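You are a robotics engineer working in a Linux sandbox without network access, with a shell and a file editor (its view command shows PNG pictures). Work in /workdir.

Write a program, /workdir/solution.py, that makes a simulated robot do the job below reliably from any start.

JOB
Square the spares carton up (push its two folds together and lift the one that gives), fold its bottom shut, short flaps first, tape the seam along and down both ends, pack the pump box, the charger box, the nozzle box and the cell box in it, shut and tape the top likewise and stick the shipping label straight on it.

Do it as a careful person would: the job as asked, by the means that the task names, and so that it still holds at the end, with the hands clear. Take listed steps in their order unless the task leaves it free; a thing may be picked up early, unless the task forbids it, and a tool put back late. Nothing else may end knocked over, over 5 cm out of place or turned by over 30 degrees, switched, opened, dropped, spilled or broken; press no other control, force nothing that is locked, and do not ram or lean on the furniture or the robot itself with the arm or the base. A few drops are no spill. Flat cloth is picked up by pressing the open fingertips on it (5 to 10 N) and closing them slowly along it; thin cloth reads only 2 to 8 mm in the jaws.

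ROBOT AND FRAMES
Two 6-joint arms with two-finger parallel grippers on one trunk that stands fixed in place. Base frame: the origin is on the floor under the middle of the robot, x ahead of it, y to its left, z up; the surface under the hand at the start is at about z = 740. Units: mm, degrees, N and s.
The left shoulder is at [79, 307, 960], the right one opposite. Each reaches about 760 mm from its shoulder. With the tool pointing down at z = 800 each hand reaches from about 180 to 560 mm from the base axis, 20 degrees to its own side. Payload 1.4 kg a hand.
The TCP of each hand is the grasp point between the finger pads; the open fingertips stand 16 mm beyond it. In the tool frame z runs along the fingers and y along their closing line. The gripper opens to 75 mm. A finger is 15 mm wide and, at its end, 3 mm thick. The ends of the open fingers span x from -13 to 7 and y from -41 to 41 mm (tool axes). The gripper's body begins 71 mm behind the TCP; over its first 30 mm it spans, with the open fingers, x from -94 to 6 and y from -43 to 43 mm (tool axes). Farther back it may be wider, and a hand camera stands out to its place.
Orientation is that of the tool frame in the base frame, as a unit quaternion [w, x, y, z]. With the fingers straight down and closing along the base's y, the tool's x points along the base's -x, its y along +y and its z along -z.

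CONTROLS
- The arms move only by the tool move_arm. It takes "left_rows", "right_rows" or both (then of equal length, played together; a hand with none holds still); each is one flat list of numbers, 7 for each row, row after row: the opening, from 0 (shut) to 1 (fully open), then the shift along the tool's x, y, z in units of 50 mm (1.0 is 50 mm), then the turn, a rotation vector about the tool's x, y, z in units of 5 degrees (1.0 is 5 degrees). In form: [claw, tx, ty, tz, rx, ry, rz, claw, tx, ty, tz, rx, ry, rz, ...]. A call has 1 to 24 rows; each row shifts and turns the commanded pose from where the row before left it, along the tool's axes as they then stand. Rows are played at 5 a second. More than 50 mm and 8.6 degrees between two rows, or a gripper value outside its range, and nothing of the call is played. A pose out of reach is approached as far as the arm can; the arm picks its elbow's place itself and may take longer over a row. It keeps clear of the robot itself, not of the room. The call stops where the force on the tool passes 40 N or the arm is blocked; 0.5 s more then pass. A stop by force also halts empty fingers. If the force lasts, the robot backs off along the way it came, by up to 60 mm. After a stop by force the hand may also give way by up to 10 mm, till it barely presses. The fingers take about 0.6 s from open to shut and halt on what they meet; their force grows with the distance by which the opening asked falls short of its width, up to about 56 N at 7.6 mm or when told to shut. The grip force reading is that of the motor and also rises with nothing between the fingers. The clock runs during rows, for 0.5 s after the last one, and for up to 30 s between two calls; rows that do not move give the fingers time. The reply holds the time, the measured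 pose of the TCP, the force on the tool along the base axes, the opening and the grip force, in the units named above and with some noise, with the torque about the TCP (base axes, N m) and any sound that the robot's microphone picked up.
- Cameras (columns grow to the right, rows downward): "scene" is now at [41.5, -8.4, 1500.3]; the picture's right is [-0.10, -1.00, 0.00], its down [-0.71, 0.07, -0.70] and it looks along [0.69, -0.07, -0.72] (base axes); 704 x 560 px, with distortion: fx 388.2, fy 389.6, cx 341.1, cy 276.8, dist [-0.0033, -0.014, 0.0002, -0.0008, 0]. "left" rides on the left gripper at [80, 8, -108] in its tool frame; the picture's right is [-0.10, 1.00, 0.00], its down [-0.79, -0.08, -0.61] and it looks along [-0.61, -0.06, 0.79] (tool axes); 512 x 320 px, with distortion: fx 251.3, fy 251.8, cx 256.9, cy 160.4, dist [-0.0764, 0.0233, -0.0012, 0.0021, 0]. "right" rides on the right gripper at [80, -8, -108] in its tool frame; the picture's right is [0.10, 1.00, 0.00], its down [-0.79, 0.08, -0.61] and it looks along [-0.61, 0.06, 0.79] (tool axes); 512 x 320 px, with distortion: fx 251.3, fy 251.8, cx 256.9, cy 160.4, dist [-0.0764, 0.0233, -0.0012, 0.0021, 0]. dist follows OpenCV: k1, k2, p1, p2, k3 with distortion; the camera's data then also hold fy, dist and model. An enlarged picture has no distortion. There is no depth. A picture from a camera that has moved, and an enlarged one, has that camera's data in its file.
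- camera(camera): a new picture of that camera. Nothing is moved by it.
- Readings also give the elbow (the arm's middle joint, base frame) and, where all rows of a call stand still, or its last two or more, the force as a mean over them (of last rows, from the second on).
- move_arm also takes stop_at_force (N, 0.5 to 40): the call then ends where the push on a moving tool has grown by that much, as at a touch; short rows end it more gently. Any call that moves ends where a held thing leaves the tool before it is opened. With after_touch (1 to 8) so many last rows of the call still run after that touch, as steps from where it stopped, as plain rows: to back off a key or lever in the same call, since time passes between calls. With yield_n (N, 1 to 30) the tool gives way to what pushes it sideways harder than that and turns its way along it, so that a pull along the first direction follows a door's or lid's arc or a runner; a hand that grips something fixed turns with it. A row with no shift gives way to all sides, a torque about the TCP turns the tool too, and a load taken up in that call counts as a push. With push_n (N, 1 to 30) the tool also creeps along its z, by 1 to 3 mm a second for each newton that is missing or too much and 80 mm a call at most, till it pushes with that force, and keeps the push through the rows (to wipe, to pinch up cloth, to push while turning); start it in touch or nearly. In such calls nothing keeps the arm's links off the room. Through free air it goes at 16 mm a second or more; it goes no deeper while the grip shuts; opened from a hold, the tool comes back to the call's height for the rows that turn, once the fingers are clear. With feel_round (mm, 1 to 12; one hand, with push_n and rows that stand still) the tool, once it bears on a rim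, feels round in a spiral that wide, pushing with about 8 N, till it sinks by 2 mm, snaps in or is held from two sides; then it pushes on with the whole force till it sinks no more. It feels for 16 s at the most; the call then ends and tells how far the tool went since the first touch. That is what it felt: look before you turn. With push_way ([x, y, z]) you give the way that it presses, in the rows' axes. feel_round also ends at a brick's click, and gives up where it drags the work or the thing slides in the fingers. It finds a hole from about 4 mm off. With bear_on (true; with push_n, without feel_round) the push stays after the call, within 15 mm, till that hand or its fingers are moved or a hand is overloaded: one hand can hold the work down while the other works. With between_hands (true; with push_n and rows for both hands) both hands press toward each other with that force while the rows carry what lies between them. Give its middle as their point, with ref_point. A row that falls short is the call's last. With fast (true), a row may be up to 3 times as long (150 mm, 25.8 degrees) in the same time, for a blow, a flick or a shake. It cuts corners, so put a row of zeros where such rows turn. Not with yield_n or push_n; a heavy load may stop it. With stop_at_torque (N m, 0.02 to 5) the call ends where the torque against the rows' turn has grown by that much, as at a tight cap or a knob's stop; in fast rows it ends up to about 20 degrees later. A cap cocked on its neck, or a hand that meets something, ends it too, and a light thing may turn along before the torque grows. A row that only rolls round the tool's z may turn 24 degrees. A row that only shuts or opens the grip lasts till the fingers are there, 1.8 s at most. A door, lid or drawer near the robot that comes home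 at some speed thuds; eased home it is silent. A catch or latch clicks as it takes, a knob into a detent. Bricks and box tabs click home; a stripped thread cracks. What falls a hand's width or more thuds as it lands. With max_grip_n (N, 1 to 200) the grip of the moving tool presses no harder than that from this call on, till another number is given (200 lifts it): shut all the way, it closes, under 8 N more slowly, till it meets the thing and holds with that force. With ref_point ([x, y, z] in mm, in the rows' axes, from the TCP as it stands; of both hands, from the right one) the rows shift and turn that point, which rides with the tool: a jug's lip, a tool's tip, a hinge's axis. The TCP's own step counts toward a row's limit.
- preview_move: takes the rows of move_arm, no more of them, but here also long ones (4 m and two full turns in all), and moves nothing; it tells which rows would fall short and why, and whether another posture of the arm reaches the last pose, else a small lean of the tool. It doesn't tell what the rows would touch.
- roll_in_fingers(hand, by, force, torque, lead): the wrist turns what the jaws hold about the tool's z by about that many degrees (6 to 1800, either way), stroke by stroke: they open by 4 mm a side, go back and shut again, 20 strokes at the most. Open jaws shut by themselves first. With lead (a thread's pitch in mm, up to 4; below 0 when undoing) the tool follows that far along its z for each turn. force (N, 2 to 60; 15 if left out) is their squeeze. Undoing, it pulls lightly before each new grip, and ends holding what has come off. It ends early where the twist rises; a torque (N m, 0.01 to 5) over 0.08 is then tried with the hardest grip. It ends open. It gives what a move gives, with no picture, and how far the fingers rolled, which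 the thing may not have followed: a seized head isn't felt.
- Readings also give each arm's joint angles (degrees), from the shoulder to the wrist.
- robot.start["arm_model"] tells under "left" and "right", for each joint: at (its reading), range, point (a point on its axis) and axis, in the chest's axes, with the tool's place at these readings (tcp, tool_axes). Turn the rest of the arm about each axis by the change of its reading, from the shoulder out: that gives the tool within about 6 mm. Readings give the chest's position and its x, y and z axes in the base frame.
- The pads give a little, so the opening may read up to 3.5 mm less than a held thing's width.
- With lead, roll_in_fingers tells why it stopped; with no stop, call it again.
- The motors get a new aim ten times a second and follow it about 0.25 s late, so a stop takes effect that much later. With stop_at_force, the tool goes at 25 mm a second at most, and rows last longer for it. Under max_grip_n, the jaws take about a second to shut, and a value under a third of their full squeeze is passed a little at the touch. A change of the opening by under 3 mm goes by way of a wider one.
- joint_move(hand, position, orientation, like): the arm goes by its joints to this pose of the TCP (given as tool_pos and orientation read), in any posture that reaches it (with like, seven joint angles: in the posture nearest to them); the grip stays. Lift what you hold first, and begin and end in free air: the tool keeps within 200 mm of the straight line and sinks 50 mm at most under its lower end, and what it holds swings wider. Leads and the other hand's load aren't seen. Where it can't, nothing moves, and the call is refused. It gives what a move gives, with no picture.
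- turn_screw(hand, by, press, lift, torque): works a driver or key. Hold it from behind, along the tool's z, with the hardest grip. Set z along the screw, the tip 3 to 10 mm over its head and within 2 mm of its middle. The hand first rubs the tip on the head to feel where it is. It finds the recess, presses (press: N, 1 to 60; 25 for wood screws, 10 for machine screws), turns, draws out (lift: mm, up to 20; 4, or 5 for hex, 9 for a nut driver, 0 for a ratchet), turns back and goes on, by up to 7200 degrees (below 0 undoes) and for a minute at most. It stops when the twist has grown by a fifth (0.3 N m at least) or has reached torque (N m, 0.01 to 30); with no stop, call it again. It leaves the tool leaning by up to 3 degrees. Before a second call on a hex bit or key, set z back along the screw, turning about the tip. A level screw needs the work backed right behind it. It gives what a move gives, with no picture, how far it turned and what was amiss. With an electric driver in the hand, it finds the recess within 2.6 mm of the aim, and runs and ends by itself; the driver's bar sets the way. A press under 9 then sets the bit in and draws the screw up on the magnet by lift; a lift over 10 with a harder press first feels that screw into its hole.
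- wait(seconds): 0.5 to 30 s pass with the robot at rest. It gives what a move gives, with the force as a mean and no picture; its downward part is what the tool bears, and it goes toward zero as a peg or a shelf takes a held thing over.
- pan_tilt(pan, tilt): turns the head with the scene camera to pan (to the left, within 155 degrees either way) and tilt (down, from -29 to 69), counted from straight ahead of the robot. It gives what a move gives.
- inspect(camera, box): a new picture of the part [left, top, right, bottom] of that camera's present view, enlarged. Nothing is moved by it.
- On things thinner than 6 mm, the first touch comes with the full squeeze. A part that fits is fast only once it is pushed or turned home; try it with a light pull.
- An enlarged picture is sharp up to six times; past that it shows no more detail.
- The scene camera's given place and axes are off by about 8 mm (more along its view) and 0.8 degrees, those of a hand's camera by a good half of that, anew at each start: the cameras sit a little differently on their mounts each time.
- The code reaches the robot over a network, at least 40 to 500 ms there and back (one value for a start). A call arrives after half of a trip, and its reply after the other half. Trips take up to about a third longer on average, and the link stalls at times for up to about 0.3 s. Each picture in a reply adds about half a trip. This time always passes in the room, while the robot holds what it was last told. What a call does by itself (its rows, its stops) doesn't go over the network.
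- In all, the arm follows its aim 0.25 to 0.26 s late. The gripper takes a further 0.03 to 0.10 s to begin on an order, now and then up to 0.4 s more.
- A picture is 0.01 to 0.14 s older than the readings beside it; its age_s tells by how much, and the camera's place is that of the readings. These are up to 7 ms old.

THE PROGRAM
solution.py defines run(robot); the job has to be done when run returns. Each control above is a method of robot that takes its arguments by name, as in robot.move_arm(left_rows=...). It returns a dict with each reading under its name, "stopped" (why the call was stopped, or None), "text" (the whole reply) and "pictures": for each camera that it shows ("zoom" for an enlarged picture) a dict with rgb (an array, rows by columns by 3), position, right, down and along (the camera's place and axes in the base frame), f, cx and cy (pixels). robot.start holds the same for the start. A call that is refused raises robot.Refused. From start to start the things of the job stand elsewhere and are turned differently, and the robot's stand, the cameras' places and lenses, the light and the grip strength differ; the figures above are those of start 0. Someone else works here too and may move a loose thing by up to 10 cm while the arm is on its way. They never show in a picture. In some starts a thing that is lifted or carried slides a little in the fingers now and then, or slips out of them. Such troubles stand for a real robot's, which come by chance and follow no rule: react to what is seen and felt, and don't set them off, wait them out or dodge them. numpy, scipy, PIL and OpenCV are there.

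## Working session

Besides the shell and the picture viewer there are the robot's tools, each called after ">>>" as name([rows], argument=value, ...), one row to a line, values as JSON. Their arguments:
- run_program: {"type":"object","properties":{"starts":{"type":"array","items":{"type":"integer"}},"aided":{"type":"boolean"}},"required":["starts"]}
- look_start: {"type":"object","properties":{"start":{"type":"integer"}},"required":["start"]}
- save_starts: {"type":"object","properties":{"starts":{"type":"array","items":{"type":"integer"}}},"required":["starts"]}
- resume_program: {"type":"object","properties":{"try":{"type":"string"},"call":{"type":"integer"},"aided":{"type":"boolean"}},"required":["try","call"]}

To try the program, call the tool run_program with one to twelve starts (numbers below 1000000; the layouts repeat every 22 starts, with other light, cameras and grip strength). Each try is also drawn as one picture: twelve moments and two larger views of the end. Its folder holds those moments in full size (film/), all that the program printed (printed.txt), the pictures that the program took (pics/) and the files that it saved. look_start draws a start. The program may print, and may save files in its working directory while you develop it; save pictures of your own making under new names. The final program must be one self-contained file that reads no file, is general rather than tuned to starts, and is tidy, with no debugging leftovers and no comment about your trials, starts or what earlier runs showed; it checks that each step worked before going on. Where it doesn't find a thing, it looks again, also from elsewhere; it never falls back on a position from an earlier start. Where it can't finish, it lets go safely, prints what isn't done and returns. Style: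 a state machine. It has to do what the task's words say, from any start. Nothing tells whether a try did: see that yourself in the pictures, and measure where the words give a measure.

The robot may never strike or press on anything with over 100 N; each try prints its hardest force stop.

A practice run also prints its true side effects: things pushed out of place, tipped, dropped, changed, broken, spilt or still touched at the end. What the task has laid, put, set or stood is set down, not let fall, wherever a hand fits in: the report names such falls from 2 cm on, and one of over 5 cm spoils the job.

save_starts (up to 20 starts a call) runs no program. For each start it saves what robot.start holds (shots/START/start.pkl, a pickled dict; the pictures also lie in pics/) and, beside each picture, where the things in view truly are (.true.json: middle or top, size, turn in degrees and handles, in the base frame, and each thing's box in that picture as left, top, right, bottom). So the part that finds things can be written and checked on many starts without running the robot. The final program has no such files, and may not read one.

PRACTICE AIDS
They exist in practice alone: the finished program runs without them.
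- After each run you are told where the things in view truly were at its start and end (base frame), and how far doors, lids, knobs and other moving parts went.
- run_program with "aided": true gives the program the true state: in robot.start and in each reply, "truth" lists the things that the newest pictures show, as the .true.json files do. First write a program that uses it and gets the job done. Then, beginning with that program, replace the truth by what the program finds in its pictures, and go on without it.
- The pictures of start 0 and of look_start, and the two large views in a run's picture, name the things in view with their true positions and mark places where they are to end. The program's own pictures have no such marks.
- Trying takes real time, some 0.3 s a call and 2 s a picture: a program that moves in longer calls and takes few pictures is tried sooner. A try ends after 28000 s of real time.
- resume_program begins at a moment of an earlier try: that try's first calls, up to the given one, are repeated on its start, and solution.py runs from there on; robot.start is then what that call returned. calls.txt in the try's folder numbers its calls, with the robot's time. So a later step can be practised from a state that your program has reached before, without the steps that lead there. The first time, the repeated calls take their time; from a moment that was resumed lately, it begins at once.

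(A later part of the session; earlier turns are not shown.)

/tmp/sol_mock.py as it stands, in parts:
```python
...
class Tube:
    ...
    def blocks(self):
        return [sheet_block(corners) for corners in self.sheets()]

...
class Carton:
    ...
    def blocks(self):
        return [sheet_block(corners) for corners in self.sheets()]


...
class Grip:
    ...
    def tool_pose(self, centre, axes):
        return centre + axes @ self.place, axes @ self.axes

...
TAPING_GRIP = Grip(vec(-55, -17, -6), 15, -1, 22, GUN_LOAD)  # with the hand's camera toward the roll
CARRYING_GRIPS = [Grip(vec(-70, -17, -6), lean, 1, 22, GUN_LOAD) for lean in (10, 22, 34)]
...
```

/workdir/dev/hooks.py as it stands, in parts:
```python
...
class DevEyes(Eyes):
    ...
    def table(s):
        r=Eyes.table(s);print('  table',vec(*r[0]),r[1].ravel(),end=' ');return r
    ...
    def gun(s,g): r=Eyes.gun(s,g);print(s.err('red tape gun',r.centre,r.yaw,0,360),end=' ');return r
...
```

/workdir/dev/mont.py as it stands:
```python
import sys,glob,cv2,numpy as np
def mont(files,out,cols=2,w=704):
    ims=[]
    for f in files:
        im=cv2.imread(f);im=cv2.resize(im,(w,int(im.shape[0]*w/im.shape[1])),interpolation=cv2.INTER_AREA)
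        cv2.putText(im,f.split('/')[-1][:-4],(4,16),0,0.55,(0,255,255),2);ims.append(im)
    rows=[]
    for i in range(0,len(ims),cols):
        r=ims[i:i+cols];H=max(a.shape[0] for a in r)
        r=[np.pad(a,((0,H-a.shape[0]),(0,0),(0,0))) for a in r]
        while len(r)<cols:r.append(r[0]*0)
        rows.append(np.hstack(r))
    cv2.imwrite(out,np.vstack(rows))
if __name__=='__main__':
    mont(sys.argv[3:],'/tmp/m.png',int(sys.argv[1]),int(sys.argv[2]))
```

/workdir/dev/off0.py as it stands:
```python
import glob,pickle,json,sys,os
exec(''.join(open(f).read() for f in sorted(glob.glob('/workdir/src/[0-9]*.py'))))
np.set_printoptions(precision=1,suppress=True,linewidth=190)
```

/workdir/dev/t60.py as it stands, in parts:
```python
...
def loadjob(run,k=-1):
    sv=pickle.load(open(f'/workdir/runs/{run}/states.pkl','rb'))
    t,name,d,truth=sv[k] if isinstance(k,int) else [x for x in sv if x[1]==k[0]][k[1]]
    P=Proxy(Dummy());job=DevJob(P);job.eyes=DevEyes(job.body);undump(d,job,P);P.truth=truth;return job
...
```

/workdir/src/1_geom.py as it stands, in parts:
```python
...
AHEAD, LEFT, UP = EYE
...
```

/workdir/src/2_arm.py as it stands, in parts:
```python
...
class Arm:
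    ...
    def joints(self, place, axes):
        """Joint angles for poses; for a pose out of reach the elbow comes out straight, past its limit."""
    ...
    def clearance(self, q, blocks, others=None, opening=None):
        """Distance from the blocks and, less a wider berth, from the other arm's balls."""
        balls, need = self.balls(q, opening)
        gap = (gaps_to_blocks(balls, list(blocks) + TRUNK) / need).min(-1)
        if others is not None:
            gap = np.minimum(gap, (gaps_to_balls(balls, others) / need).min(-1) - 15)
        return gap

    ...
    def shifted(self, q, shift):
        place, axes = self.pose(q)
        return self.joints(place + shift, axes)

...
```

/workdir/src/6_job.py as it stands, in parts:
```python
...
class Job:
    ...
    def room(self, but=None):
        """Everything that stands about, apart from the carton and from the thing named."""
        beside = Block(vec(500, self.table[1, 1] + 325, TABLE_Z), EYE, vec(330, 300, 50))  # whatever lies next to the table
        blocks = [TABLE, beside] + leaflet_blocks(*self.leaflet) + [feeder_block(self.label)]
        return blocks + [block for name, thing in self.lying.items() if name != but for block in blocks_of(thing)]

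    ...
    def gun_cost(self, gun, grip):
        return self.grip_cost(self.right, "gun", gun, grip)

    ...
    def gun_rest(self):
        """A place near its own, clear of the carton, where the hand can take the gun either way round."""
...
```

```bash
cd /workdir; export OMP_NUM_THREADS=1 OPENBLAS_NUM_THREADS=1; cat dev/vis0.py | head -8; cat > /tmp/t.py <<'EOF'
exec(open('/workdir/dev/t60.py').read().split("\nif __name__=='__main__':\n    job")[0])
import builtins;P=builtins.print
for run in ('095_start9','095_start5','095_start16','095_start20'):
    job=loadjob(run,('fetch_gun',0));gun=job.lying['gun'];goal=job.gun_rest();R=job.right
    P(run,gun.centre,gun.yaw,'->',goal.centre,goal.yaw,'table',job.table.ravel(),'leaflet',job.leaflet)
    for g in CARRYING_GRIPS+[TAPING_GRIP]:
        q=R.joints(*g.tool_pose(gun.centre,gun.axes));P('  ',job.gun_cost(gun,g).round(2),job.gun_cost(goal,g).round(2),q,R.shifted(q,UP*50),R.clearance(q,job.room('gun'),opening=48).round(1),R.clearance(q,gun.blocks(),opening=48).round(1))
EOF
python3 /tmp/t.py; awk '$2>=905 && $2<=940' runs/095_start9/calls.txt; ls runs/095_start9/film; python3 dev/mont.py 2 704 runs/095_start9/film/{09,10,11}*.png $(ls -v runs/095_start9/pics/*.png | tail -1) && echo ok
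```

```text
exec(open('/workdir/dev/off0.py').read())
def loadpic(f):
    d=json.load(open(f.replace('.png','.json')));d['rgb']=cv2.imread(f)[...,::-1].copy();return d
def truth_of(s):
    d={}
    for cam in ('left','right','scene'):
        T=json.load(open(f'/workdir/shots/{s}/pics/000_{cam}.true.json'));T=T['things'] if isinstance(T,dict) else T
        d.update({t['name']:t for t in T})
095_start9 [ 674.3 -639.6  769. ] 11.020113374776727 -> [ 560.3 -568.3  769. ] 30 table [ 351.8 -748.3  709.8  173.7] leaflet (np.float64(709.7505085890913), np.float64(-294.2823027750465), np.float64(0.12828511193183437))
   1000000.0 1000000.0 [-33.2  85.3  14.4  74.9  81.3 -46.6] [-33.2  79.8  14.4  80.4  81.3 -46.6] 42.4 45.7
   1000000.0 1000000.0 [-35.4  85.3  14.4  66.5  72.5 -47.2] [-35.4  79.8  14.4  72.   72.5 -47.1] 49.5 14.2
   1000000.0 0.04 [-37.7  86.2  14.4  57.1  63.5 -46.4] [-37.7  80.7  14.4  62.6  63.5 -46.3] 51.9 -19.6
   1000000.0 0.15 [-38.7  87.   14.4  70.5  76.9 128.4] [-38.7  81.5  14.4  76.   76.9 128.4] 54.9 -8.7
095_start5 [ 676.1 -553.8  769. ] 13.4234602904071 -> [ 565.8 -509.9  769. ] 40 table [ 334.7 -693.3  678.7  228.7] leaflet (np.float64(678.6648568743192), np.float64(-185.27882338330247), np.float64(-2.2658379727911035))
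   1000000.0 1000000.0 [-26.3  85.3  13.6  73.2  83.8 -39.9] [-26.3  79.8  13.6  78.6  83.8 -39.9] 52.3 10.7
   1000000.0 1000000.0 [-28.4  85.3  13.6  64.1  75.7 -40.4] [-28.4  79.8  13.6  69.6  75.7 -40.3] 60.5 -30.9
   1000000.0 0.05 [-30.7  86.3  13.6  54.1  67.2 -39.5] [-30.7  80.8  13.6  59.6  67.2 -39.5] 54.2 -7.0
   1000000.0 0.08 [-31.7  87.1  13.6  68.3  79.6 135.2] [-31.7  81.6  13.6  73.8  79.6 135.3] 59.3 -31.8
095_start16 [ 547.6 -599.9  769. ] 11.774858889825897 -> [ 493.4 -603.2  769. ] 30 table [ 294.2 -741.1  642.2  178.9] leaflet (np.float64(642.217434725867), np.float64(-283.0647989826163), np.float64(0.36166079480259067))
   1000000.0 2.99 [-37.   84.6  13.2  77.   82.5 -50.1] [-36.9  79.2  13.2  82.4  82.5 -50. ] 80.5 6.2
   0.04 0.04 [-39.9  66.8  49.4  51.   73.  -51.5] [-39.8  63.7  44.   59.5  73.  -51.4] 78.7 23.2
   0.0 0.01 [-43.   59.1  67.3  33.6  63.  -51.7] [-42.9  54.5  64.1  41.3  63.1 -51.6] 55.3 19.0
   1000000.0 0.03 [-44.3  62.   63.7  47.1  77.8 123. ] [-44.2  57.3  60.8  54.6  77.8 123.1] 60.6 15.7
095_start20 [ 511.9 -671.2  769. ] 0.0 -> [ 469.2 -623.1  769. ] 30 table [ 286.9 -746.2  638.9  177.8] leaflet (np.float64(638.9357018899248), np.float64(-256.24304256870744), np.float64(1.02981523303991))
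   1000000.0 0.32 [-43.6  84.2  14.   73.9  84.5 -42.5] [-43.6  78.7  14.   79.3  84.5 -42.4] 78.4 5.3
   0.05 0.02 [-46.3  67.3  48.6  48.   75.6 -43.4] [-46.3  64.4  42.8  56.7  75.6 -43.4] 78.7 23.2
   0.0 0.0 [-49.2  58.6  68.6  28.5  66.3 -43.2] [-49.2  54.   65.4  36.3  66.3 -43.1] 55.3 19.0
   1000000.0 0.02 [-50.4  61.5  64.8  43.4  79.9 131.3] [-50.4  56.9  61.8  51.   79.9 131.3] 60.6 15.7
448 905.7 s move_arm
449 906.0 s inspect
450 906.4 s inspect
451 914.4 s inspect
452 914.9 s inspect
453 920.2 s move_arm
454 920.5 s inspect
455 922.6 s move_arm
456 924.9 s move_arm
457 926.6 s move_arm
458 929.7 s move_arm
459 930.8 s joint_move
460 934.0 s move_arm
461 937.8 s move_arm
462 938.1 s inspect
463 938.5 s inspect
00_0s.png
01_35s.png
02_74s.png
03_114s.png
04_170s.png
05_238s.png
06_370s.png
07_523s.png
08_684s.png
09_803s.png
10_944s.png
11_1071s.png
ok
```

```bash
cd /workdir; wc -l src/*.py; ls runs | tail -15; cat dev/build.py
```

```text
   120 src/1_geom.py
   268 src/2_arm.py
   248 src/3_things.py
   118 src/4_body.py
   506 src/5_eyes.py
  1314 src/6_job.py
  2574 total
092_start5
092_start7
092_start8
092_start9
093_start8
094_start8
095_start1
095_start16
095_start18
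095_start19
095_start20
095_start4
095_start5
095_start8
095_start9
#!/usr/bin/env python3
"""build.py [final] [KEY=value ...]; at=RUN:state[:k] prints the call to resume from"""
import sys,glob,pickle,py_compile,os
src=''.join(open(f).read() for f in sorted(glob.glob('/workdir/src/[0-9]*.py')))
if 'final' in sys.argv:
    open('/workdir/solution.py','w').write(src.rstrip()+'\n')
else:
    o=dict(LOOKS='True',CALFROM='None',RESUME='None',STATE='None',UNTIL='None',VERBOSE='()',MAXREP='9',RECOVER='2');extra=''
    for a in sys.argv[1:]:
        k,v=a.split('=',1)
        if k=='at':
            run,st,*n=v.split(':');run=os.path.basename(sorted(glob.glob('/workdir/runs/'+run+'*'),key=len)[0])
            t=[x[0] for x in pickle.load(open(f'/workdir/runs/{run}/states.pkl','rb')) if x[1]==st][int(n[0]) if n else 0]
            c=[l.split() for l in open(f'/workdir/runs/{run}/calls.txt')];c=[x for x in c if x and x[0].isdigit() and float(x[1])<=t+0.051]
            print('resume',run,'call',c[-1][0],c[-1][1],t);o['RESUME']=repr(run)
        elif k=='x': extra+=open('/workdir/dev/'+v).read()
        elif k in('STATE','UNTIL','CALFROM'): o[k]=repr(v)
        elif k=='VERBOSE': o[k]='True' if v=='1' else repr(tuple(v.split(',')))
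        else: o[k]=v
    open('/workdir/solution.py','w').write(src+''.join(f'{k}={v}\n' for k,v in o.items())+open('/workdir/dev/hooks.py').read()+extra)
py_compile.compile('/workdir/solution.py',doraise=True)
```

```bash
cd /workdir; cat src/1_geom.py src/2_arm.py
```

```text
"""Squares the spares carton up, shuts and tapes its bottom, packs it, shuts and tapes its top, labels it.

The job is a state machine (class Job). Each state looks with the head camera, plans the hands' poses
against a model of the room, acts, and looks again to see whether the step worked.
Units: mm, degrees, N; base frame unless said otherwise.
"""
import copy
import itertools
import math
import re
from collections import Counter, namedtuple

import cv2
import numpy as np
from scipy.optimize import least_squares, minimize
from scipy.sparse.csgraph import dijkstra
from scipy.spatial.distance import cdist
from scipy.spatial.transform import Rotation

# ---------------------------------------------------------------------------------------------- geometry

EYE = np.eye(3)
AHEAD, LEFT, UP = EYE
TABLE_Z = 740.0

Block = namedtuple("Block", "centre axes half")


class Trouble(Exception):
    """A step did not go as it should."""


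def vec(*parts):
    return np.array(parts, float)


def unit(v):
    v = np.asarray(v, float)
    return v / np.linalg.norm(v, axis=-1, keepdims=True)


def cos_sin(degrees):
    return np.cos(np.radians(degrees)), np.sin(np.radians(degrees))


def wrap(degrees, period=360):
    return (degrees + period / 2) % period - period / 2


def heading(v):
    return math.degrees(math.atan2(v[1], v[0]))


def turn(axis, degrees):
    """Rotation about an axis; an array of angles gives an array of rotations."""
    x, y, z = unit(axis)
    cross = np.array([[0, -z, y], [z, 0, -x], [-y, x, 0]])
    c, s = cos_sin(np.asarray(degrees, float)[..., None, None])
    return EYE + s * cross + (1 - c) * (cross @ cross)


def yawed(degrees):
    return turn(UP, degrees)


def rotation_vector(axes):
    return np.degrees(Rotation.from_matrix(axes).as_rotvec())


def rotation_of(vector):
    return Rotation.from_rotvec(np.radians(vector)).as_matrix()


def tool_axes(pointing, closing):
    """Tool frame whose fingers lie along pointing and close as nearly as may be along closing."""
    z = unit(pointing)
    y = unit(closing - z * (closing @ z))
    return np.column_stack([np.cross(y, z), y, z])


def string_of_balls(start, end, count, radius):
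    """Balls (x, y, z, radius) along a line; start and end may be arrays of points."""
    share = np.linspace(0, 1, count)[:, None]
    centres = np.asarray(start, float)[..., None, :] * (1 - share) + np.asarray(end, float)[..., None, :] * share
    return np.concatenate([centres, np.full(centres.shape[:-1] + (1,), float(radius))], -1)


def placed(balls, origin, axes):
    """Balls given in a frame, moved to where that frame (or each of an array of frames) stands."""
    centres = balls[:, :3] @ np.swapaxes(axes, -1, -2) + origin[..., None, :]
    return np.concatenate([centres, np.broadcast_to(balls[:, 3:], centres.shape[:-1] + (1,))], -1)


def gaps_to_blocks(balls, blocks):
    """Each ball's distance from the nearest block, below zero inside one."""
    nearest = np.full(balls.shape[:-1], 1e3, np.float32)
    points = balls[..., :3].astype(np.float32).reshape(-1, 3).T
    for block in blocks:
        axes = block.axes.T.astype(np.float32)
        out = np.abs(axes @ points - (axes @ block.centre)[:, None].astype(np.float32))
        out -= block.half[:, None].astype(np.float32)
        gap = np.sqrt((np.maximum(out, 0) ** 2).sum(0)) + np.minimum(out.max(0), 0)
        np.minimum(nearest, gap.reshape(nearest.shape), out=nearest)
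    return nearest - balls[..., 3]


def thinned(balls):
    """Fewer balls that fill about the same room."""
    balls = balls.reshape(-1, 4)
    balls = balls[np.argsort(-balls[:, 3])]
    return balls[np.unique((balls[:, :3] // 24).astype(int), axis=0, return_index=True)[1]] + vec(0, 0, 0, 4)


def gaps_to_balls(balls, others):
    """Each ball's distance from the nearest of the other balls."""
    points = balls[..., :3].reshape(-1, 3)
    gaps = [(cdist(part, others[:, :3]) - others[:, 3]).min(1) for part in np.array_split(points, 1 + len(points) // 2000)]
    return np.concatenate(gaps).reshape(balls.shape[:-1]) - balls[..., 3]


# ---------------------------------------------------------------------------------------------- the arms

JOINT_LOW = vec(-148, -88, 26, -88, 2, -118)
JOINT_HIGH = vec(173, 118, 175, 88, 178, 118)
JOINT_STIFFNESS = vec(80, 80, 80, 10, 10, 10)  # N m per radian
WRIST_GIVE = 10.5  # where the fourth joint stays much farther than this from its aim, the arm counts as blocked
JOINT_TRAVEL = vec(1.0, 0.9, 0.7, 0.5, 0.4, 0.25)  # how much a degree of each joint counts in a route
ARM_DOUBT = vec(5, 5, 4, 0.5, 0.5, 0.8, 0.8, 0.8, 1.8, 1.8, 1.5)  # the usual size of Arm.correct's errors
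UPPER_ARM, FOREARM, WRIST, HAND = vec(0, 0, 264), vec(245, 0, 60), vec(74, 0, 0), vec(166.3, 0, -44)
LEVEL = np.array([[0, 0, 1], [0, 1, 0], [-1, 0, 0.0]])  # tool axes with the fingers pointing ahead
FINGERTIP = vec(0, 0, 13.5)
TIP_HALF = vec(6, 3, 0)  # half the size of the shut fingertips
FULL_OPENING = 75.0
FINGER_EDGES = unit([(0, 0.3, -1), (0, -0.3, -1), (-0.97, 0.3, -1), (-0.97, -0.3, -1)])  # from the tip; they are slippery
TRUNK = [Block(vec(-100, 0, 600), EYE, vec(260, 440, 293)), Block(vec(-35, 0, 1200), EYE, vec(30, 35, 310)),
         Block(vec(10, 0, 1490), EYE, vec(55, 70, 50))]

Load = namedtuple("Load", "balls weight middle width", defaults=(0.0,))  # what a hand holds, in the tool frame
NO_LOAD = Load(np.zeros((0, 4)), 0.0, np.zeros(3))

# One moment of a contact: the fingertip (or the finger named by finger, -1 or 1 along the tool's y) lies
# on point and pushes with force; into is the direction into the surface.
# how tells whether any part of the finger will do, only its tip, or only its tip so square on that it grips.
ANYHOW, BY_TIP, GRIPPING = range(3)
Touch = namedtuple("Touch", "point into force blocks opening finger how", defaults=(0.0, 0, BY_TIP))
Plan = namedtuple("Plan", "free pressing touches cost")  # joint angles without and with the push


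def hand_balls(side, opening):
    """The gripper in the tool frame, without the last 14 mm of its fingers."""
    parts = [string_of_balls((-44, 0, -110), (-44, 0, -166), 2, 35),
             string_of_balls((15, 0, -118), (55, 8 * side, -118), 3, 8), [[82, 8 * side, -116, 18]]]
    for x in (-4, -44, -84):
        parts += [string_of_balls((x, -38, z), (x, 38, z), 2, 10) for z in (-68, -91)]
    outline = np.vstack([np.linspace((6, 2), (6, -58), 7), np.linspace((-19, 2), (-90, -58), 9),
                         np.linspace((-12, -12), (-40, -54), 4)])
    x, z = outline.T
    for y in (-1, 1):
        parts.append(np.column_stack([x, y * (opening / 2 + 3 + (16 - z) * 0.31), z, 0 * z]))
        if opening > 10:
            parts.append(np.column_stack([x, y * opening / 2 + 0 * z, z, 0 * z])[:16:2])
    return np.vstack(parts)


class Arm:
    """One arm: its geometry, what it was last told and what it holds."""

    def __init__(self, name):
        self.name = name
        self.side = 1 if name == "left" else -1
        self.correct(np.zeros(len(ARM_DOUBT)))
        self.told = self.read = None
        self.opening = FULL_OPENING
        self.width = FULL_OPENING
        self.load = NO_LOAD

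    def correct(self, errors):
        """Takes over how the arm differs from its drawing: its base's shift and tilt, its joints' zeros."""
        self.base = vec(60, 300 * self.side, 960) + errors[:3]
        self.tilt = rotation_of(vec(*errors[3:5], 0))
        self.offsets = errors[5:]

    def chain(self, q):
        """The tool's place and axes, the joints' places and the joints' axes."""
        q = q + self.offsets
        way = -self.side
        axes = self.tilt @ yawed(way * q[..., 0])
        hinge = axes[..., 1]
        shoulder = self.base + axes @ vec(20, 0, 0)
        axes = axes @ turn(LEFT, q[..., 1])
        elbow = shoulder + axes @ UPPER_ARM
        axes = axes @ turn(LEFT, q[..., 2] - 90)
        wrist = elbow + axes @ FOREARM
        axes = axes @ turn(LEFT, q[..., 3])
        knuckle, swing = wrist + axes @ WRIST, -way * axes[..., 2]
        axes = axes @ yawed(-way * (q[..., 4] - 90)) @ turn(AHEAD, way * q[..., 5])
        points = [self.base + 0 * elbow, shoulder, elbow, wrist, knuckle, knuckle]
        lines = [way * UP + 0 * elbow, hinge, hinge, hinge, swing, way * axes[..., 0]]
        return knuckle + axes @ HAND, axes @ LEVEL, np.stack(points, -2), np.stack(lines, -2)

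    def pose(self, q=None):
        return self.chain(self.read if q is None else q)[:2]

    def tip(self, q=None):
        place, axes = self.pose(q)
        return place + axes @ FINGERTIP

    def joints(self, place, axes):
        """Joint angles for poses; for a pose out of reach the elbow comes out straight, past its limit."""
        way = -self.side
        knuckle = (place - axes @ (LEVEL.T @ HAND) - self.base) @ self.tilt
        swing = np.degrees(np.arctan2(knuckle[..., 1], knuckle[..., 0]))
        rest = yawed(-swing) @ self.tilt.T @ axes @ LEVEL.T
        bend = np.degrees(np.arcsin(np.clip(rest[..., 1, 0], -1, 1)))
        pitch = np.degrees(np.arctan2(-rest[..., 2, 0], rest[..., 0, 0]))
        roll = np.degrees(np.arctan2(-rest[..., 1, 2], rest[..., 1, 1]))
        c, s = cos_sin(pitch)
        out = np.hypot(knuckle[..., 0], knuckle[..., 1]) - 20 - WRIST[0] * c
        high = knuckle[..., 2] + WRIST[0] * s
        span, upper, fore = np.hypot(out, high), UPPER_ARM[2], np.linalg.norm(FOREARM)

        def corner(a, b, opposite):
            return np.degrees(np.arccos(np.clip((a * a + b * b - opposite * opposite) / (2 * a * b), -1, 1)))

        lift = np.degrees(np.arctan2(out, high)) - corner(upper, span, fore)
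        elbow = 180 - corner(upper, fore, span) + math.degrees(math.atan2(FOREARM[2], FOREARM[0]))
        q = np.stack([way * swing, lift, elbow, wrap(pitch - lift - elbow + 90), 90 - way * bend, way * roll], -1)
        return q - self.offsets

    @staticmethod
    def play_left(q):
        """Degrees to the nearest joint limit."""
        return np.minimum(q - JOINT_LOW, JOINT_HIGH - q).min(-1)

    def give(self, q, point, force):
        """How far the soft joints give way when the hand exerts force at point."""
        _, _, points, lines = self.chain(q)
        torque = (np.cross(np.asarray(point)[..., None, :] - points, force) * lines).sum(-1) / 1000
        return np.degrees(torque / JOINT_STIFFNESS)

    def bearing(self, q):
        """What has to be told for the arm to stand at q with its load."""
        place, axes = self.pose(q)
        return q + self.give(q, place + axes @ self.load.middle, UP * self.load.weight)

    def push(self, point):
        """The force exerted at point, reckoned from how far the joints have given way."""
        weight = 1 / vec(0.4, 0.4, 0.4, 0.06, 0.06, 0.06) * np.radians(JOINT_STIFFNESS)
        each = np.column_stack([self.give(self.read, point, force) * weight for force in EYE])
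        return np.linalg.lstsq(each, (self.told - self.bearing(self.read)) * weight, rcond=None)[0]

    def balls(self, q=None, opening=None, loaded=True):
        """The arm and its load as balls, and for each the share of the usual clearance that it needs."""
        place, axes, points, lines = self.chain(self.read if q is None else q)
        hand = hand_balls(self.side, self.width if opening is None else opening)
        elbow, wrist, knuckle = (points[..., k, :] for k in (2, 3, 4))
        outward, upward = lines[..., 3, :] * self.side, lines[..., 4, :] * self.side  # the wrist's motors stand out so
        balls = np.concatenate([placed(np.vstack([hand, self.load.balls]) if loaded else hand, place, axes),
                                string_of_balls(knuckle + upward * 46, knuckle + upward * 72, 2, 31),
                                string_of_balls(knuckle, wrist + outward * 32, 2, 35),
                                string_of_balls(wrist, elbow + np.cross(wrist - elbow, lines[..., 3, :]) / 6, 6, 42)], -2)
        need = np.ones(balls.shape[-2])
        need[:len(hand)] = np.minimum(1, 0.1 + (16 - hand[:, 2]) / 100)
        return balls, need

    def clearance(self, q, blocks, others=None, opening=None):
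        """Distance from the blocks and, less a wider berth, from the other arm's balls."""
        balls, need = self.balls(q, opening)
        gap = (gaps_to_blocks(balls, list(blocks) + TRUNK) / need).min(-1)
        if others is not None:
            gap = np.minimum(gap, (gaps_to_balls(balls, others) / need).min(-1) - 15)
        return gap

    def berth(self, q, blocks, others):
        """Like clearance, but the plain distance of any part, the fingertips too."""
        tips = string_of_balls(FINGERTIP - LEFT * self.width / 2, FINGERTIP + LEFT * self.width / 2, 2, 5)
        balls = np.concatenate([self.balls(q)[0], placed(tips, *self.pose(q))], -2)
        return np.minimum(gaps_to_blocks(balls, list(blocks) + TRUNK), gaps_to_balls(balls, others) - 15).min(-1)

    def any_axes(self, near):
        """A spread of the tool orientations that this arm can take near a point."""
        bend, pitch, roll = np.array(list(itertools.product(range(-77, 78, 11), range(-10, 111, 10),
                                                            range(-110, 111, 20)))).T
        return yawed(heading(near - self.base)) @ turn(LEFT, pitch) @ yawed(bend) @ turn(AHEAD, roll) @ LEVEL

    def cost(self, free, pressing, blocks, others=None, opening=None, wanted=True):
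        """How tight each of some postures is: well under 1 is roomy, 5 is touching or at a joint's limit."""
        play = np.minimum(self.play_left(free), self.play_left(pressing))
        cost = np.full(play.shape, 1e6)
        able = (play > 0) & wanted
        if able.any():
            gap = self.clearance(free[able], blocks, others, opening)
            twist = (pressing - free)[able]
            cost[able] = (np.exp(np.minimum((11 - gap) / 7, 12)) + np.exp((5 - play[able]) / 4)
                          + (twist ** 2).sum(-1) / 2000 + np.clip(np.abs(twist[..., 3]) - WRIST_GIVE + 1, 0, 10) / 2.5)
        return cost

    def touching(self, touch, axes):
        """Joint angles, without and with the push, for a touch made with the tool turned to axes."""
        tip = touch.point - touch.into * (np.abs(touch.into @ axes) @ TIP_HALF)[..., None]
        free = self.joints(tip - axes @ (FINGERTIP + vec(0, touch.finger * touch.opening / 2, 0)), axes)
        return free, free + self.give(free, tip, touch.force)

    def plan(self, touches, choices=None, others=None, swivel=24):
        """The roomiest run of tool orientations for a run of touches.

        choices holds the orientations allowed (one array, or one for each touch, matched by index), others
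        the other arm's balls at each touch; the choice changes by swivel degrees a touch at the most.
        """
        if choices is None:
            choices = self.any_axes(touches[len(touches) // 2].point)
        if np.ndim(choices) == 3:
            choices = [choices] * len(touches)
        flat = choices[0].reshape(-1, 9)
        total, came_from, postures = None, [], []
        for k, touch in enumerate(touches):
            postures.append(self.touching(touch, choices[k]))
            cost = np.zeros(len(choices[k]))
            if touch.how != ANYHOW:
                rake = np.degrees(np.arcsin((-touch.into @ choices[k] @ FINGER_EDGES.T).min(-1)))
                cost += np.exp((10 - rake) / 6)
            if touch.how == GRIPPING:
                slant = np.degrees(np.arccos(choices[k][..., 2] @ touch.into * 0.9999))
                cost += np.exp(np.minimum(slant - 33, 50) / 5)
            cost += self.cost(*postures[-1], touch.blocks, None if others is None else others[k], touch.opening,
                              cost < 8)
            if total is not None:
                best = np.argsort(total)[:300]
                apart = np.degrees(np.arccos(np.clip((flat @ flat[best].T - 1) / 2, -1, 1)))
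                ways = total[best] + np.where(apart <= swivel + 0.5, 0.15 * (apart / 20) ** 2, 1e6)
                came_from.append(best[ways.argmin(1)])
                cost = cost + ways.min(1)
            total = cost
        picks = [int(total.argmin())]
        for back in reversed(came_from):
            picks.insert(0, back[picks[0]])
        return Plan(*(np.array([postures[k][part][i] for k, i in enumerate(picks)]) for part in (0, 1)),
                    touches, float(total.min()) / len(touches))

    def shifted(self, q, shift):
        place, axes = self.pose(q)
        return self.joints(place + shift, axes)

    def nudged(self, q, shift):
        """Like shifted for a short way, but with the wrist kept still."""
        place, _, points, lines = self.chain(q)
        rates = np.cross(lines[:3], place - points[:3]).T
        return q + np.append(np.degrees(np.linalg.solve(rates, shift)), np.zeros(3))

    def route(self, goal, blocks, others):
        """Joint angles that lead from where the arm is to goal, clear of everything; None if there are none."""
        ends = np.array([np.clip(self.read, JOINT_LOW, JOINT_HIGH), goal])
        end_places, end_gaps = self.pose(ends)[0], self.berth(ends, blocks, others)

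        def clear(q):
            near = cdist(self.pose(q)[0], end_places) * 0.15 + end_gaps - 1.5
            return self.berth(q, blocks, others) >= np.minimum(22, near.min(1))

        def leg_clear(a, b):
            return clear(np.linspace(a, b, 2 + int(np.abs((b - a) * JOINT_TRAVEL).max() / 1.5))).all()

        if leg_clear(*ends):
            return ends[1:]
        chance = np.random.default_rng(0)
        for spread in (22, 45):
            between = ends[0] + (ends[1] - ends[0]) * chance.uniform(-0.1, 1.1, (500, 1)).clip(0, 1)
            between = between + chance.normal(0, spread, (500, 6)) * chance.uniform(0.3, 1, (500, 1))
            between = between[self.play_left(between) > 3]
            nodes = np.vstack([ends, between[clear(between)][:160]])
            lengths = cdist(nodes * JOINT_TRAVEL, nodes * JOINT_TRAVEL) + 6
            known = set()
            for _ in range(400):
                before = dijkstra(lengths, indices=0, return_predecessors=True)[1]
                if before[1] < 0:
                    break
                way = [1]
                while way[0]:
                    way.insert(0, before[way[0]])
                for a, b in zip(way, way[1:]):
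                    if (a, b) not in known and not leg_clear(nodes[a], nodes[b]):
                        lengths[a, b] = lengths[b, a] = 0
                        break
                    known.add((a, b))
                else:
                    return nodes[way[1:]]
        return None
```

```bash
cd /workdir; cat src/3_things.py src/4_body.py
```

```text
# ---------------------------------------------------------------------------------------------- the things

HALF_LENGTH, HALF_WIDTH, HALF_HEIGHT = 121.75, 86.75, 50.75  # the carton, to the middle of its card
CARD = 3.5
FLAP = 86.0
SHORT_HINGE = 47.0
SIDES = {"left": (0, 1), "right": (0, -1), "far": (1, 0), "near": (-1, 0)}  # outward, across and along
SHORT_FLAPS, LONG_FLAPS = ("left", "right"), ("far", "near")


def sheet(start, end, reach):
    """The four corners of a sheet that reaches out from the edge start-end."""
    return np.array([start, end, end + reach, start + reach])


def sheet_block(corners):
    first, second = corners[1] - corners[0], corners[3] - corners[0]
    axes = np.column_stack([unit(first), unit(second), unit(np.cross(first, second))])
    return Block(corners.mean(0), axes, vec(np.linalg.norm(first), np.linalg.norm(second), CARD) / 2)


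class Tube:
    """The carton as it lies on one long wall, from flat (angle 0) to square (angle 90); its far end may be shut."""

    def __init__(self, x, y, yaw, angle, shut=False):
        self.foot = vec(x, y, TABLE_Z + CARD / 2)  # the middle of the wall that lies on the table
        self.yaw, self.angle, self.shut = yaw, angle, shut
        self.ahead, self.along = yawed(yaw)[:, 0], yawed(yaw)[:, 1]

    def bent(self, angle, shove=0.0):
        """The same at another angle, and shoved to the right."""
        return Tube(*(self.foot - self.along * shove)[:2], self.yaw, angle)

    def slope(self):
        c, s = cos_sin(self.angle)
        return UP * s - self.along * c

    def on_wall(self, side, up):
        """A point on the outside of the left (1) or right (-1) wall, and the direction into that wall."""
        into = side * np.cross(self.ahead, self.slope())
        return self.foot + self.along * side * HALF_LENGTH + self.slope() * up - into * CARD / 2, into

    def sheets(self):
        low = [self.foot + self.along * side * HALF_LENGTH for side in (1, -1)]
        high = [corner + self.slope() * 2 * HALF_WIDTH + UP * max(0, CARD - self.angle / 4) for corner in low]
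        walls = ((low[0], low[1], HALF_HEIGHT), (high[0], high[1], HALF_HEIGHT),
                 (low[0], high[0], SHORT_HINGE), (low[1], high[1], SHORT_HINGE))
        return [sheet(a - self.ahead * (hinge + FLAP), b - self.ahead * (hinge + FLAP),
                      self.ahead * (2 * hinge + FLAP * (2 - self.shut))) for a, b, hinge in walls]

    def blocks(self):
        return [sheet_block(corners) for corners in self.sheets()]

    def middle(self):
        return self.foot + self.slope() * HALF_WIDTH


class Carton:
    """The squared carton standing on its lower flaps (stilts) or on its shut bottom.

    flaps holds how far each upper flap is folded inward; yaw 0 puts the seam along the base's y, and skew
    is how far the end walls are out of square.
    """

    def __init__(self, x, y, yaw, stilts, flaps=None, skew=0.0):
        self.yaw, self.stilts, self.skew = yaw, stilts, skew
        self.centre = vec(x, y, TABLE_Z + HALF_HEIGHT + (FLAP if stilts else CARD / 2))
        self.axes = yawed(yaw)
        self.across, self.along = yawed(yaw + skew)[:, 0], self.axes[:, 1]
        self.flaps = dict.fromkeys(SIDES, 0.0) | (flaps or {})
        self.top = self.centre + UP * (HALF_HEIGHT + CARD / 2)

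    def folded(self, **flaps):
        return Carton(*self.centre[:2], self.yaw, self.stilts, self.flaps | flaps, self.skew)

    def moved(self, x, y, yaw):
        return Carton(x, y, yaw, self.stilts, self.flaps, self.skew)

    def middle(self):
        return self.centre

    def seam_patches(self):
        """Patches along the seam and down the left end, which the tape has to cover."""
        ends = [self.top + self.along * along for along in np.linspace(-112, 112, 5)]
        corner = self.top + self.along * (HALF_LENGTH + CARD / 2)
        return [sheet(a - self.across * 9, a + self.across * 9, b - a)
                for a, b in (*zip(ends, ends[1:]), (corner - UP * 8, corner - UP * 36))]

    def hinge(self, side):
        """The middle of a flap's hinge, the outward direction there, and half the hinge."""
        across, along = SIDES[side]
        middle = self.centre + self.across * across * HALF_WIDTH + self.along * along * HALF_LENGTH
        if side in SHORT_FLAPS:
            out = vec(-self.across[1], self.across[0], 0) * along
            return middle + UP * SHORT_HINGE, out, self.across * (HALF_WIDTH - CARD)
        return middle + UP * HALF_HEIGHT, self.axes[:, 0] * across, self.along * (HALF_LENGTH - CARD / 2)

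    def on_flap(self, side, up, aside=0.0):
        """A point on the outside of a flap, and the direction into the flap."""
        middle, out, half = self.hinge(side)
        c, s = cos_sin(self.flaps[side])
        into = -out * c - UP * s
        return middle + (UP * c - out * s) * up + unit(half) * aside - into * CARD / 2, into

    def flap_sheet(self, side):
        middle, out, half = self.hinge(side)
        c, s = cos_sin(self.flaps[side])
        return sheet(middle - half, middle + half, (UP * c - out * s) * FLAP)

    def wall_sheet(self, side):
        middle = self.hinge(side)[0]
        half = self.across * HALF_WIDTH if side in SHORT_FLAPS else self.along * HALF_LENGTH
        return sheet(middle - half, middle + half, UP * (TABLE_Z - middle[2]))

    def sheets(self):
        return [self.flap_sheet(side) for side in SIDES] + [self.wall_sheet(side) for side in SIDES]

    def blocks(self):
        return [sheet_block(corners) for corners in self.sheets()]


ROLLER, ROLL = vec(141, -50, 0), vec(31, 8, 0)  # in the gun's own frame
ROLLER_RADIUS = 12.5
GUN_BALLS = np.vstack([string_of_balls(ROLLER - UP * 14, ROLLER + UP * 14, 3, 13), [[112, -32, 0, 22]],
                       [[*(ROLL + yawed(a) @ AHEAD * 27), 29] for a in range(0, 360, 45)],
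                       string_of_balls((-15, -17, 0), (-140, -17, 0), 6, 16)])


class Gun:
    """The tape gun as it lies on the table; its own x runs from the handle to the roller."""

    def __init__(self, x, y, yaw):
        self.centre, self.yaw, self.axes = vec(x, y, TABLE_Z + 29), yaw, yawed(yaw)

    def blocks(self):
        parts = ((ROLL, (54, 54, 29)), ((120, -38, 0), (34, 25, 29)), ((-78, -17, 0), (76, 13, 17)))
        return [Block(self.centre + self.axes @ middle, self.axes, vec(*half)) for middle, half in parts]


class Grip:
    """Where the tool sits on a thing, in the thing's own frame; the thing's x leans the fingers, its y is pinched."""

    def __init__(self, place, lean, side, width, load):
        c, s = cos_sin(lean)
        self.place, self.axes, self.width = place, tool_axes(AHEAD * s - UP * c, LEFT * side), width
        self.load = Load(placed(load.balls, -place @ self.axes, self.axes.T), load.weight,
                         (load.middle - place) @ self.axes, width)

    def tool_pose(self, centre, axes):
        return centre + axes @ self.place, axes @ self.axes

    def thing_pose(self, place, axes):
        axes = axes @ self.axes.T
        return place - axes @ self.place, axes

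    def as_found(self, tool_pose, thing_pose):
        grip, (centre, axes) = copy.copy(self), thing_pose
        grip.place, grip.axes = (tool_pose[0] - centre) @ axes, axes.T @ tool_pose[1]
        return grip


GUN_LOAD = Load(GUN_BALLS, 4.8, vec(25, 0, -3))
TAPING_GRIP = Grip(vec(-55, -17, -6), 15, -1, 22, GUN_LOAD)  # with the hand's camera toward the roll
CARRYING_GRIPS = [Grip(vec(-70, -17, -6), lean, 1, 22, GUN_LOAD) for lean in (10, 22, 34)]


def taping_axes(along, tilt):
    """The gun's axes as it rolls along a direction, roller down, its handle tilted forward by tilt."""
    c, s = cos_sin(tilt)
    x, y = -UP * c - along * s, UP * s - along * c
    return np.column_stack([x, y, np.cross(x, y)])


BOX_SIZES = {"pump": vec(105, 36, 34), "charger": vec(85, 46, 34), "nozzle": vec(70, 44, 28), "cell": vec(60, 36, 22)}
LABEL_SIZE = vec(114, 76)
LABEL_Z = 815.0


def box_block(name, x, y, yaw, floor=TABLE_Z):
    return Block(vec(x, y, floor + BOX_SIZES[name][2] / 2), yawed(yaw), BOX_SIZES[name] / 2)


def box_balls(box):
    """Balls that fill a box, or a box at each of many places."""
    length, width, height = box.half
    radius = min(width, height)
    reach = AHEAD * (length - radius)
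    return placed(np.vstack([string_of_balls(LEFT * y - reach, LEFT * y + reach, 4, radius)
                             for y in (width - radius, radius - width)]), box.centre, box.axes)


def some_of(places, index):
    return places._replace(centre=places.centre[index], axes=places.axes[index])


def box_grip(half, lean, side, depth):
    """A grip across the middle of a box of that half size, with the fingertips depth below its top."""
    c, s = cos_sin(lean)
    place = UP * (half[2] - depth) - (AHEAD * s - UP * c) * FINGERTIP[2]
    load = Load(box_balls(Block(np.zeros(3), EYE, half)), half.prod() * 8e-5, np.zeros(3))
    return Grip(place, lean, side, 2 * half[1], load)


def leaning_grips(box):
    return [box_grip(box.half, lean, side, 18) for lean in range(-45, 46, 15) for side in (1, -1)]


def blocks_of(thing):
    return [thing] if isinstance(thing, Block) else thing.blocks()


def box_corners(block):
    return block.centre + np.array(list(itertools.product((-1, 1), repeat=3))) * block.half @ block.axes.T


def over_table(xs, ys, height):
    """The corners of a space over the table."""
    return np.array(list(itertools.product(xs, ys, (TABLE_Z, TABLE_Z + height))))


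def leaflet_blocks(x, y, yaw):
    """The leaflet's easel, from the middle of its foot."""
    leaning = yawed(yaw) @ turn(LEFT, 20)
    return [Block(vec(x, y, TABLE_Z) + leaning @ vec(40, 0, 141), leaning, vec(40, 210, 141))]


def feeder_block(label):
    return Block(label.centre + label.axes @ vec(26, 0, -38), label.axes, vec(59, 60, 37))


def label_block(x, y, yaw, height=LABEL_Z):
    return Block(vec(x, y, height), yawed(yaw), vec(*LABEL_SIZE / 2, 0))


def gun_tape_parts(centre, axes):
    """The corners of the roll, of the tape between it and the roller, of the roller, and of the roller's black end."""
    ribbon = np.array([(77.8, 34.9, 0), (130.2, -56.2, 0)])
    parts = [np.vstack([part - UP * 24, part + UP * 24]) for part in (ROLL + CIRCLE * 54, ribbon, ROLLER + CIRCLE * 13)]
    return [centre + part @ axes.T for part in parts + [ROLLER + CIRCLE * ROLLER_RADIUS + UP * 26]]


def gun_red_parts(centre, axes):
    """The corners of the roll's hub and of the handle."""
    hub = ROLL + CIRCLE * 35.7 + UP * 27
    handle = np.vstack([vec(x, -17, 0) + CIRCLE[:, (2, 0, 1)] * (0, 13.4, 18.8) for x in (-154, -30)])
    return [centre + part @ axes.T for part in (hub, handle)]


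# ---------------------------------------------------------------------------------------------- moving

class Body:
    """Sends joint paths to the robot and keeps its readings."""

    def __init__(self, robot):
        self.robot = robot
        self.left, self.right = self.arms = Arm("left"), Arm("right")
        self.sounds = ""
        self.take(robot.start)
        for arm in self.arms:
            arm.told = arm.read

    def other(self, arm):
        return self.right if arm is self.left else self.left

    def span(self):
        """How far the two hands' fingertips are apart."""
        return np.linalg.norm(self.left.tip() - self.right.tip())

    def take(self, reply):
        for arm in self.arms:
            if arm.name + "_joint angles" in reply:
                arm.read = np.delete(np.array(reply[arm.name + "_joint angles"], float), 2)
                arm.width = reply[arm.name + "_grip_width"]
        self.sounds += str(reply.get("heard") or "")
        return reply

    def wait(self, seconds):
        self.take(self.robot.wait(seconds=seconds))

    def reset(self, arm):
        """Tells the arm to stand where it is, so that the commanded pose is known again."""
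        q = np.clip(arm.read, JOINT_LOW + 1, JOINT_HIGH - 1)
        place, axes = Arm(arm.name).pose(q)
        x, y, z, w = Rotation.from_matrix(axes).as_quat().tolist()
        try:
            self.take(self.robot.joint_move(hand=arm.name, position=place.tolist(), orientation=[w, x, y, z],
                                            like=np.insert(q, 2, 0).tolist()))
        except self.robot.Refused:
            return
        arm.told = q

    @staticmethod
    def rows(arm, joints, opening):
        """move_arm's rows that take the arm's commanded pose through these joint angles."""
        places, axes = Arm(arm.name).pose(np.vstack([arm.told, joints]))
        shifts = np.einsum("ni,nij->nj", np.diff(places, axis=0), axes[:-1]) / 50
        swings = rotation_vector(np.swapaxes(axes[:-1], 1, 2) @ axes[1:]) / 5
        return np.column_stack([np.full(len(shifts), opening / FULL_OPENING), shifts, swings])

    @staticmethod
    def spread(starts, paths, pace):
        """Cuts paths of equally many legs into rows of about pace mm."""
        rows = {arm: [] for arm in paths}
        for k in range(len(next(iter(paths.values())))):
            legs = {arm: (path[k - 1] if k else starts[arm], path[k]) for arm, path in paths.items()}
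            count = 1
            for arm, (a, b) in legs.items():
                places, axes = arm.pose(np.linspace(a, b, 9))
                shift = np.linalg.norm(np.diff(places, axis=0), axis=1).max()
                swing = np.linalg.norm(rotation_vector(np.swapaxes(axes[:-1], 1, 2) @ axes[1:]), axis=1).max()
                count = max(count, math.ceil(8 * max(shift / pace, swing / min(8.0, pace / 3))))
            for arm, (a, b) in legs.items():
                rows[arm].extend(np.linspace(a, b, count + 1)[1:])
        return {arm: np.array(joints) for arm, joints in rows.items()}

    def move(self, paths, pace=15.0, settle=2, jolts=1, **options):
        """Plays joint paths, one for each arm named, together; then stands still for settle rows.

        It goes on after as many stops by force as jolts says.
        """
        paths = {arm: np.clip(np.reshape(path, (-1, 6)), JOINT_LOW + 0.3, JOINT_HIGH - 0.3)
                 for arm, path in paths.items()}
        left_over = self.spread({arm: arm.told for arm in paths}, paths, pace)
        left_over = {arm: np.vstack([joints] + [joints[-1]] * settle) for arm, joints in left_over.items()}
        while len(next(iter(left_over.values()))):
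            rows = {arm.name + "_rows": self.rows(arm, joints[:24], arm.opening).ravel().tolist()
                    for arm, joints in left_over.items()}
            reply = self.take(self.robot.move_arm(**rows, **options))
            for arm, joints in left_over.items():
                arm.told = arm.read if reply["stopped"] else joints[:24][-1]
            if any(arm.width < arm.load.width - 6 for arm in self.arms):
                raise Trouble("what a hand held has slipped from it")
            if reply["stopped"]:
                jolts -= "left the tool" not in reply["stopped"]
                if jolts < 0:
                    raise Trouble(reply["stopped"])
                row = int(reply["stopped"].split("row")[1].split()[0].strip(":,"))
                rest = {arm: joints[min(row, len(joints) - 1):] for arm, joints in left_over.items()}
                left_over = self.spread({arm: arm.told for arm in paths}, rest, pace + 1)
            elif "out of reach" in reply["text"]:
                for arm in paths:
                    self.reset(arm)
                jolts -= 1
                if jolts < 0 or max(map(float, re.findall(r"short by ([\d.]+) mm", reply["text"])), default=0) > 12:
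                    raise Trouble("a pose was out of reach")
                rest = {arm: joints[min(23, len(joints) - 1):] for arm, joints in left_over.items()}
                left_over = self.spread({arm: arm.told for arm in paths}, rest, pace + 1)
            else:
                left_over = {arm: joints[24:] for arm, joints in left_over.items()}

    def grip(self, arm, opening, force=200):
        """Opens or shuts one hand where it stands."""
        arm.opening = opening
        self.move({arm: arm.told}, settle=6 if force < 200 else 4, max_grip_n=force)

    def trim(self, arm, q, rounds=2):
        """Goes to q in free air and takes out the sag of the joints; tells how far off it had to aim."""
        self.move({arm: arm.bearing(q)})
        for _ in range(rounds):
            miss = arm.pose(q)[0] - arm.pose()[0]
            if np.linalg.norm(miss) < 1.5:
                break
            self.move({arm: arm.shifted(arm.told, miss.clip(-12, 12))})
        return arm.pose(arm.told)[0] - arm.pose(arm.bearing(q))[0]
```

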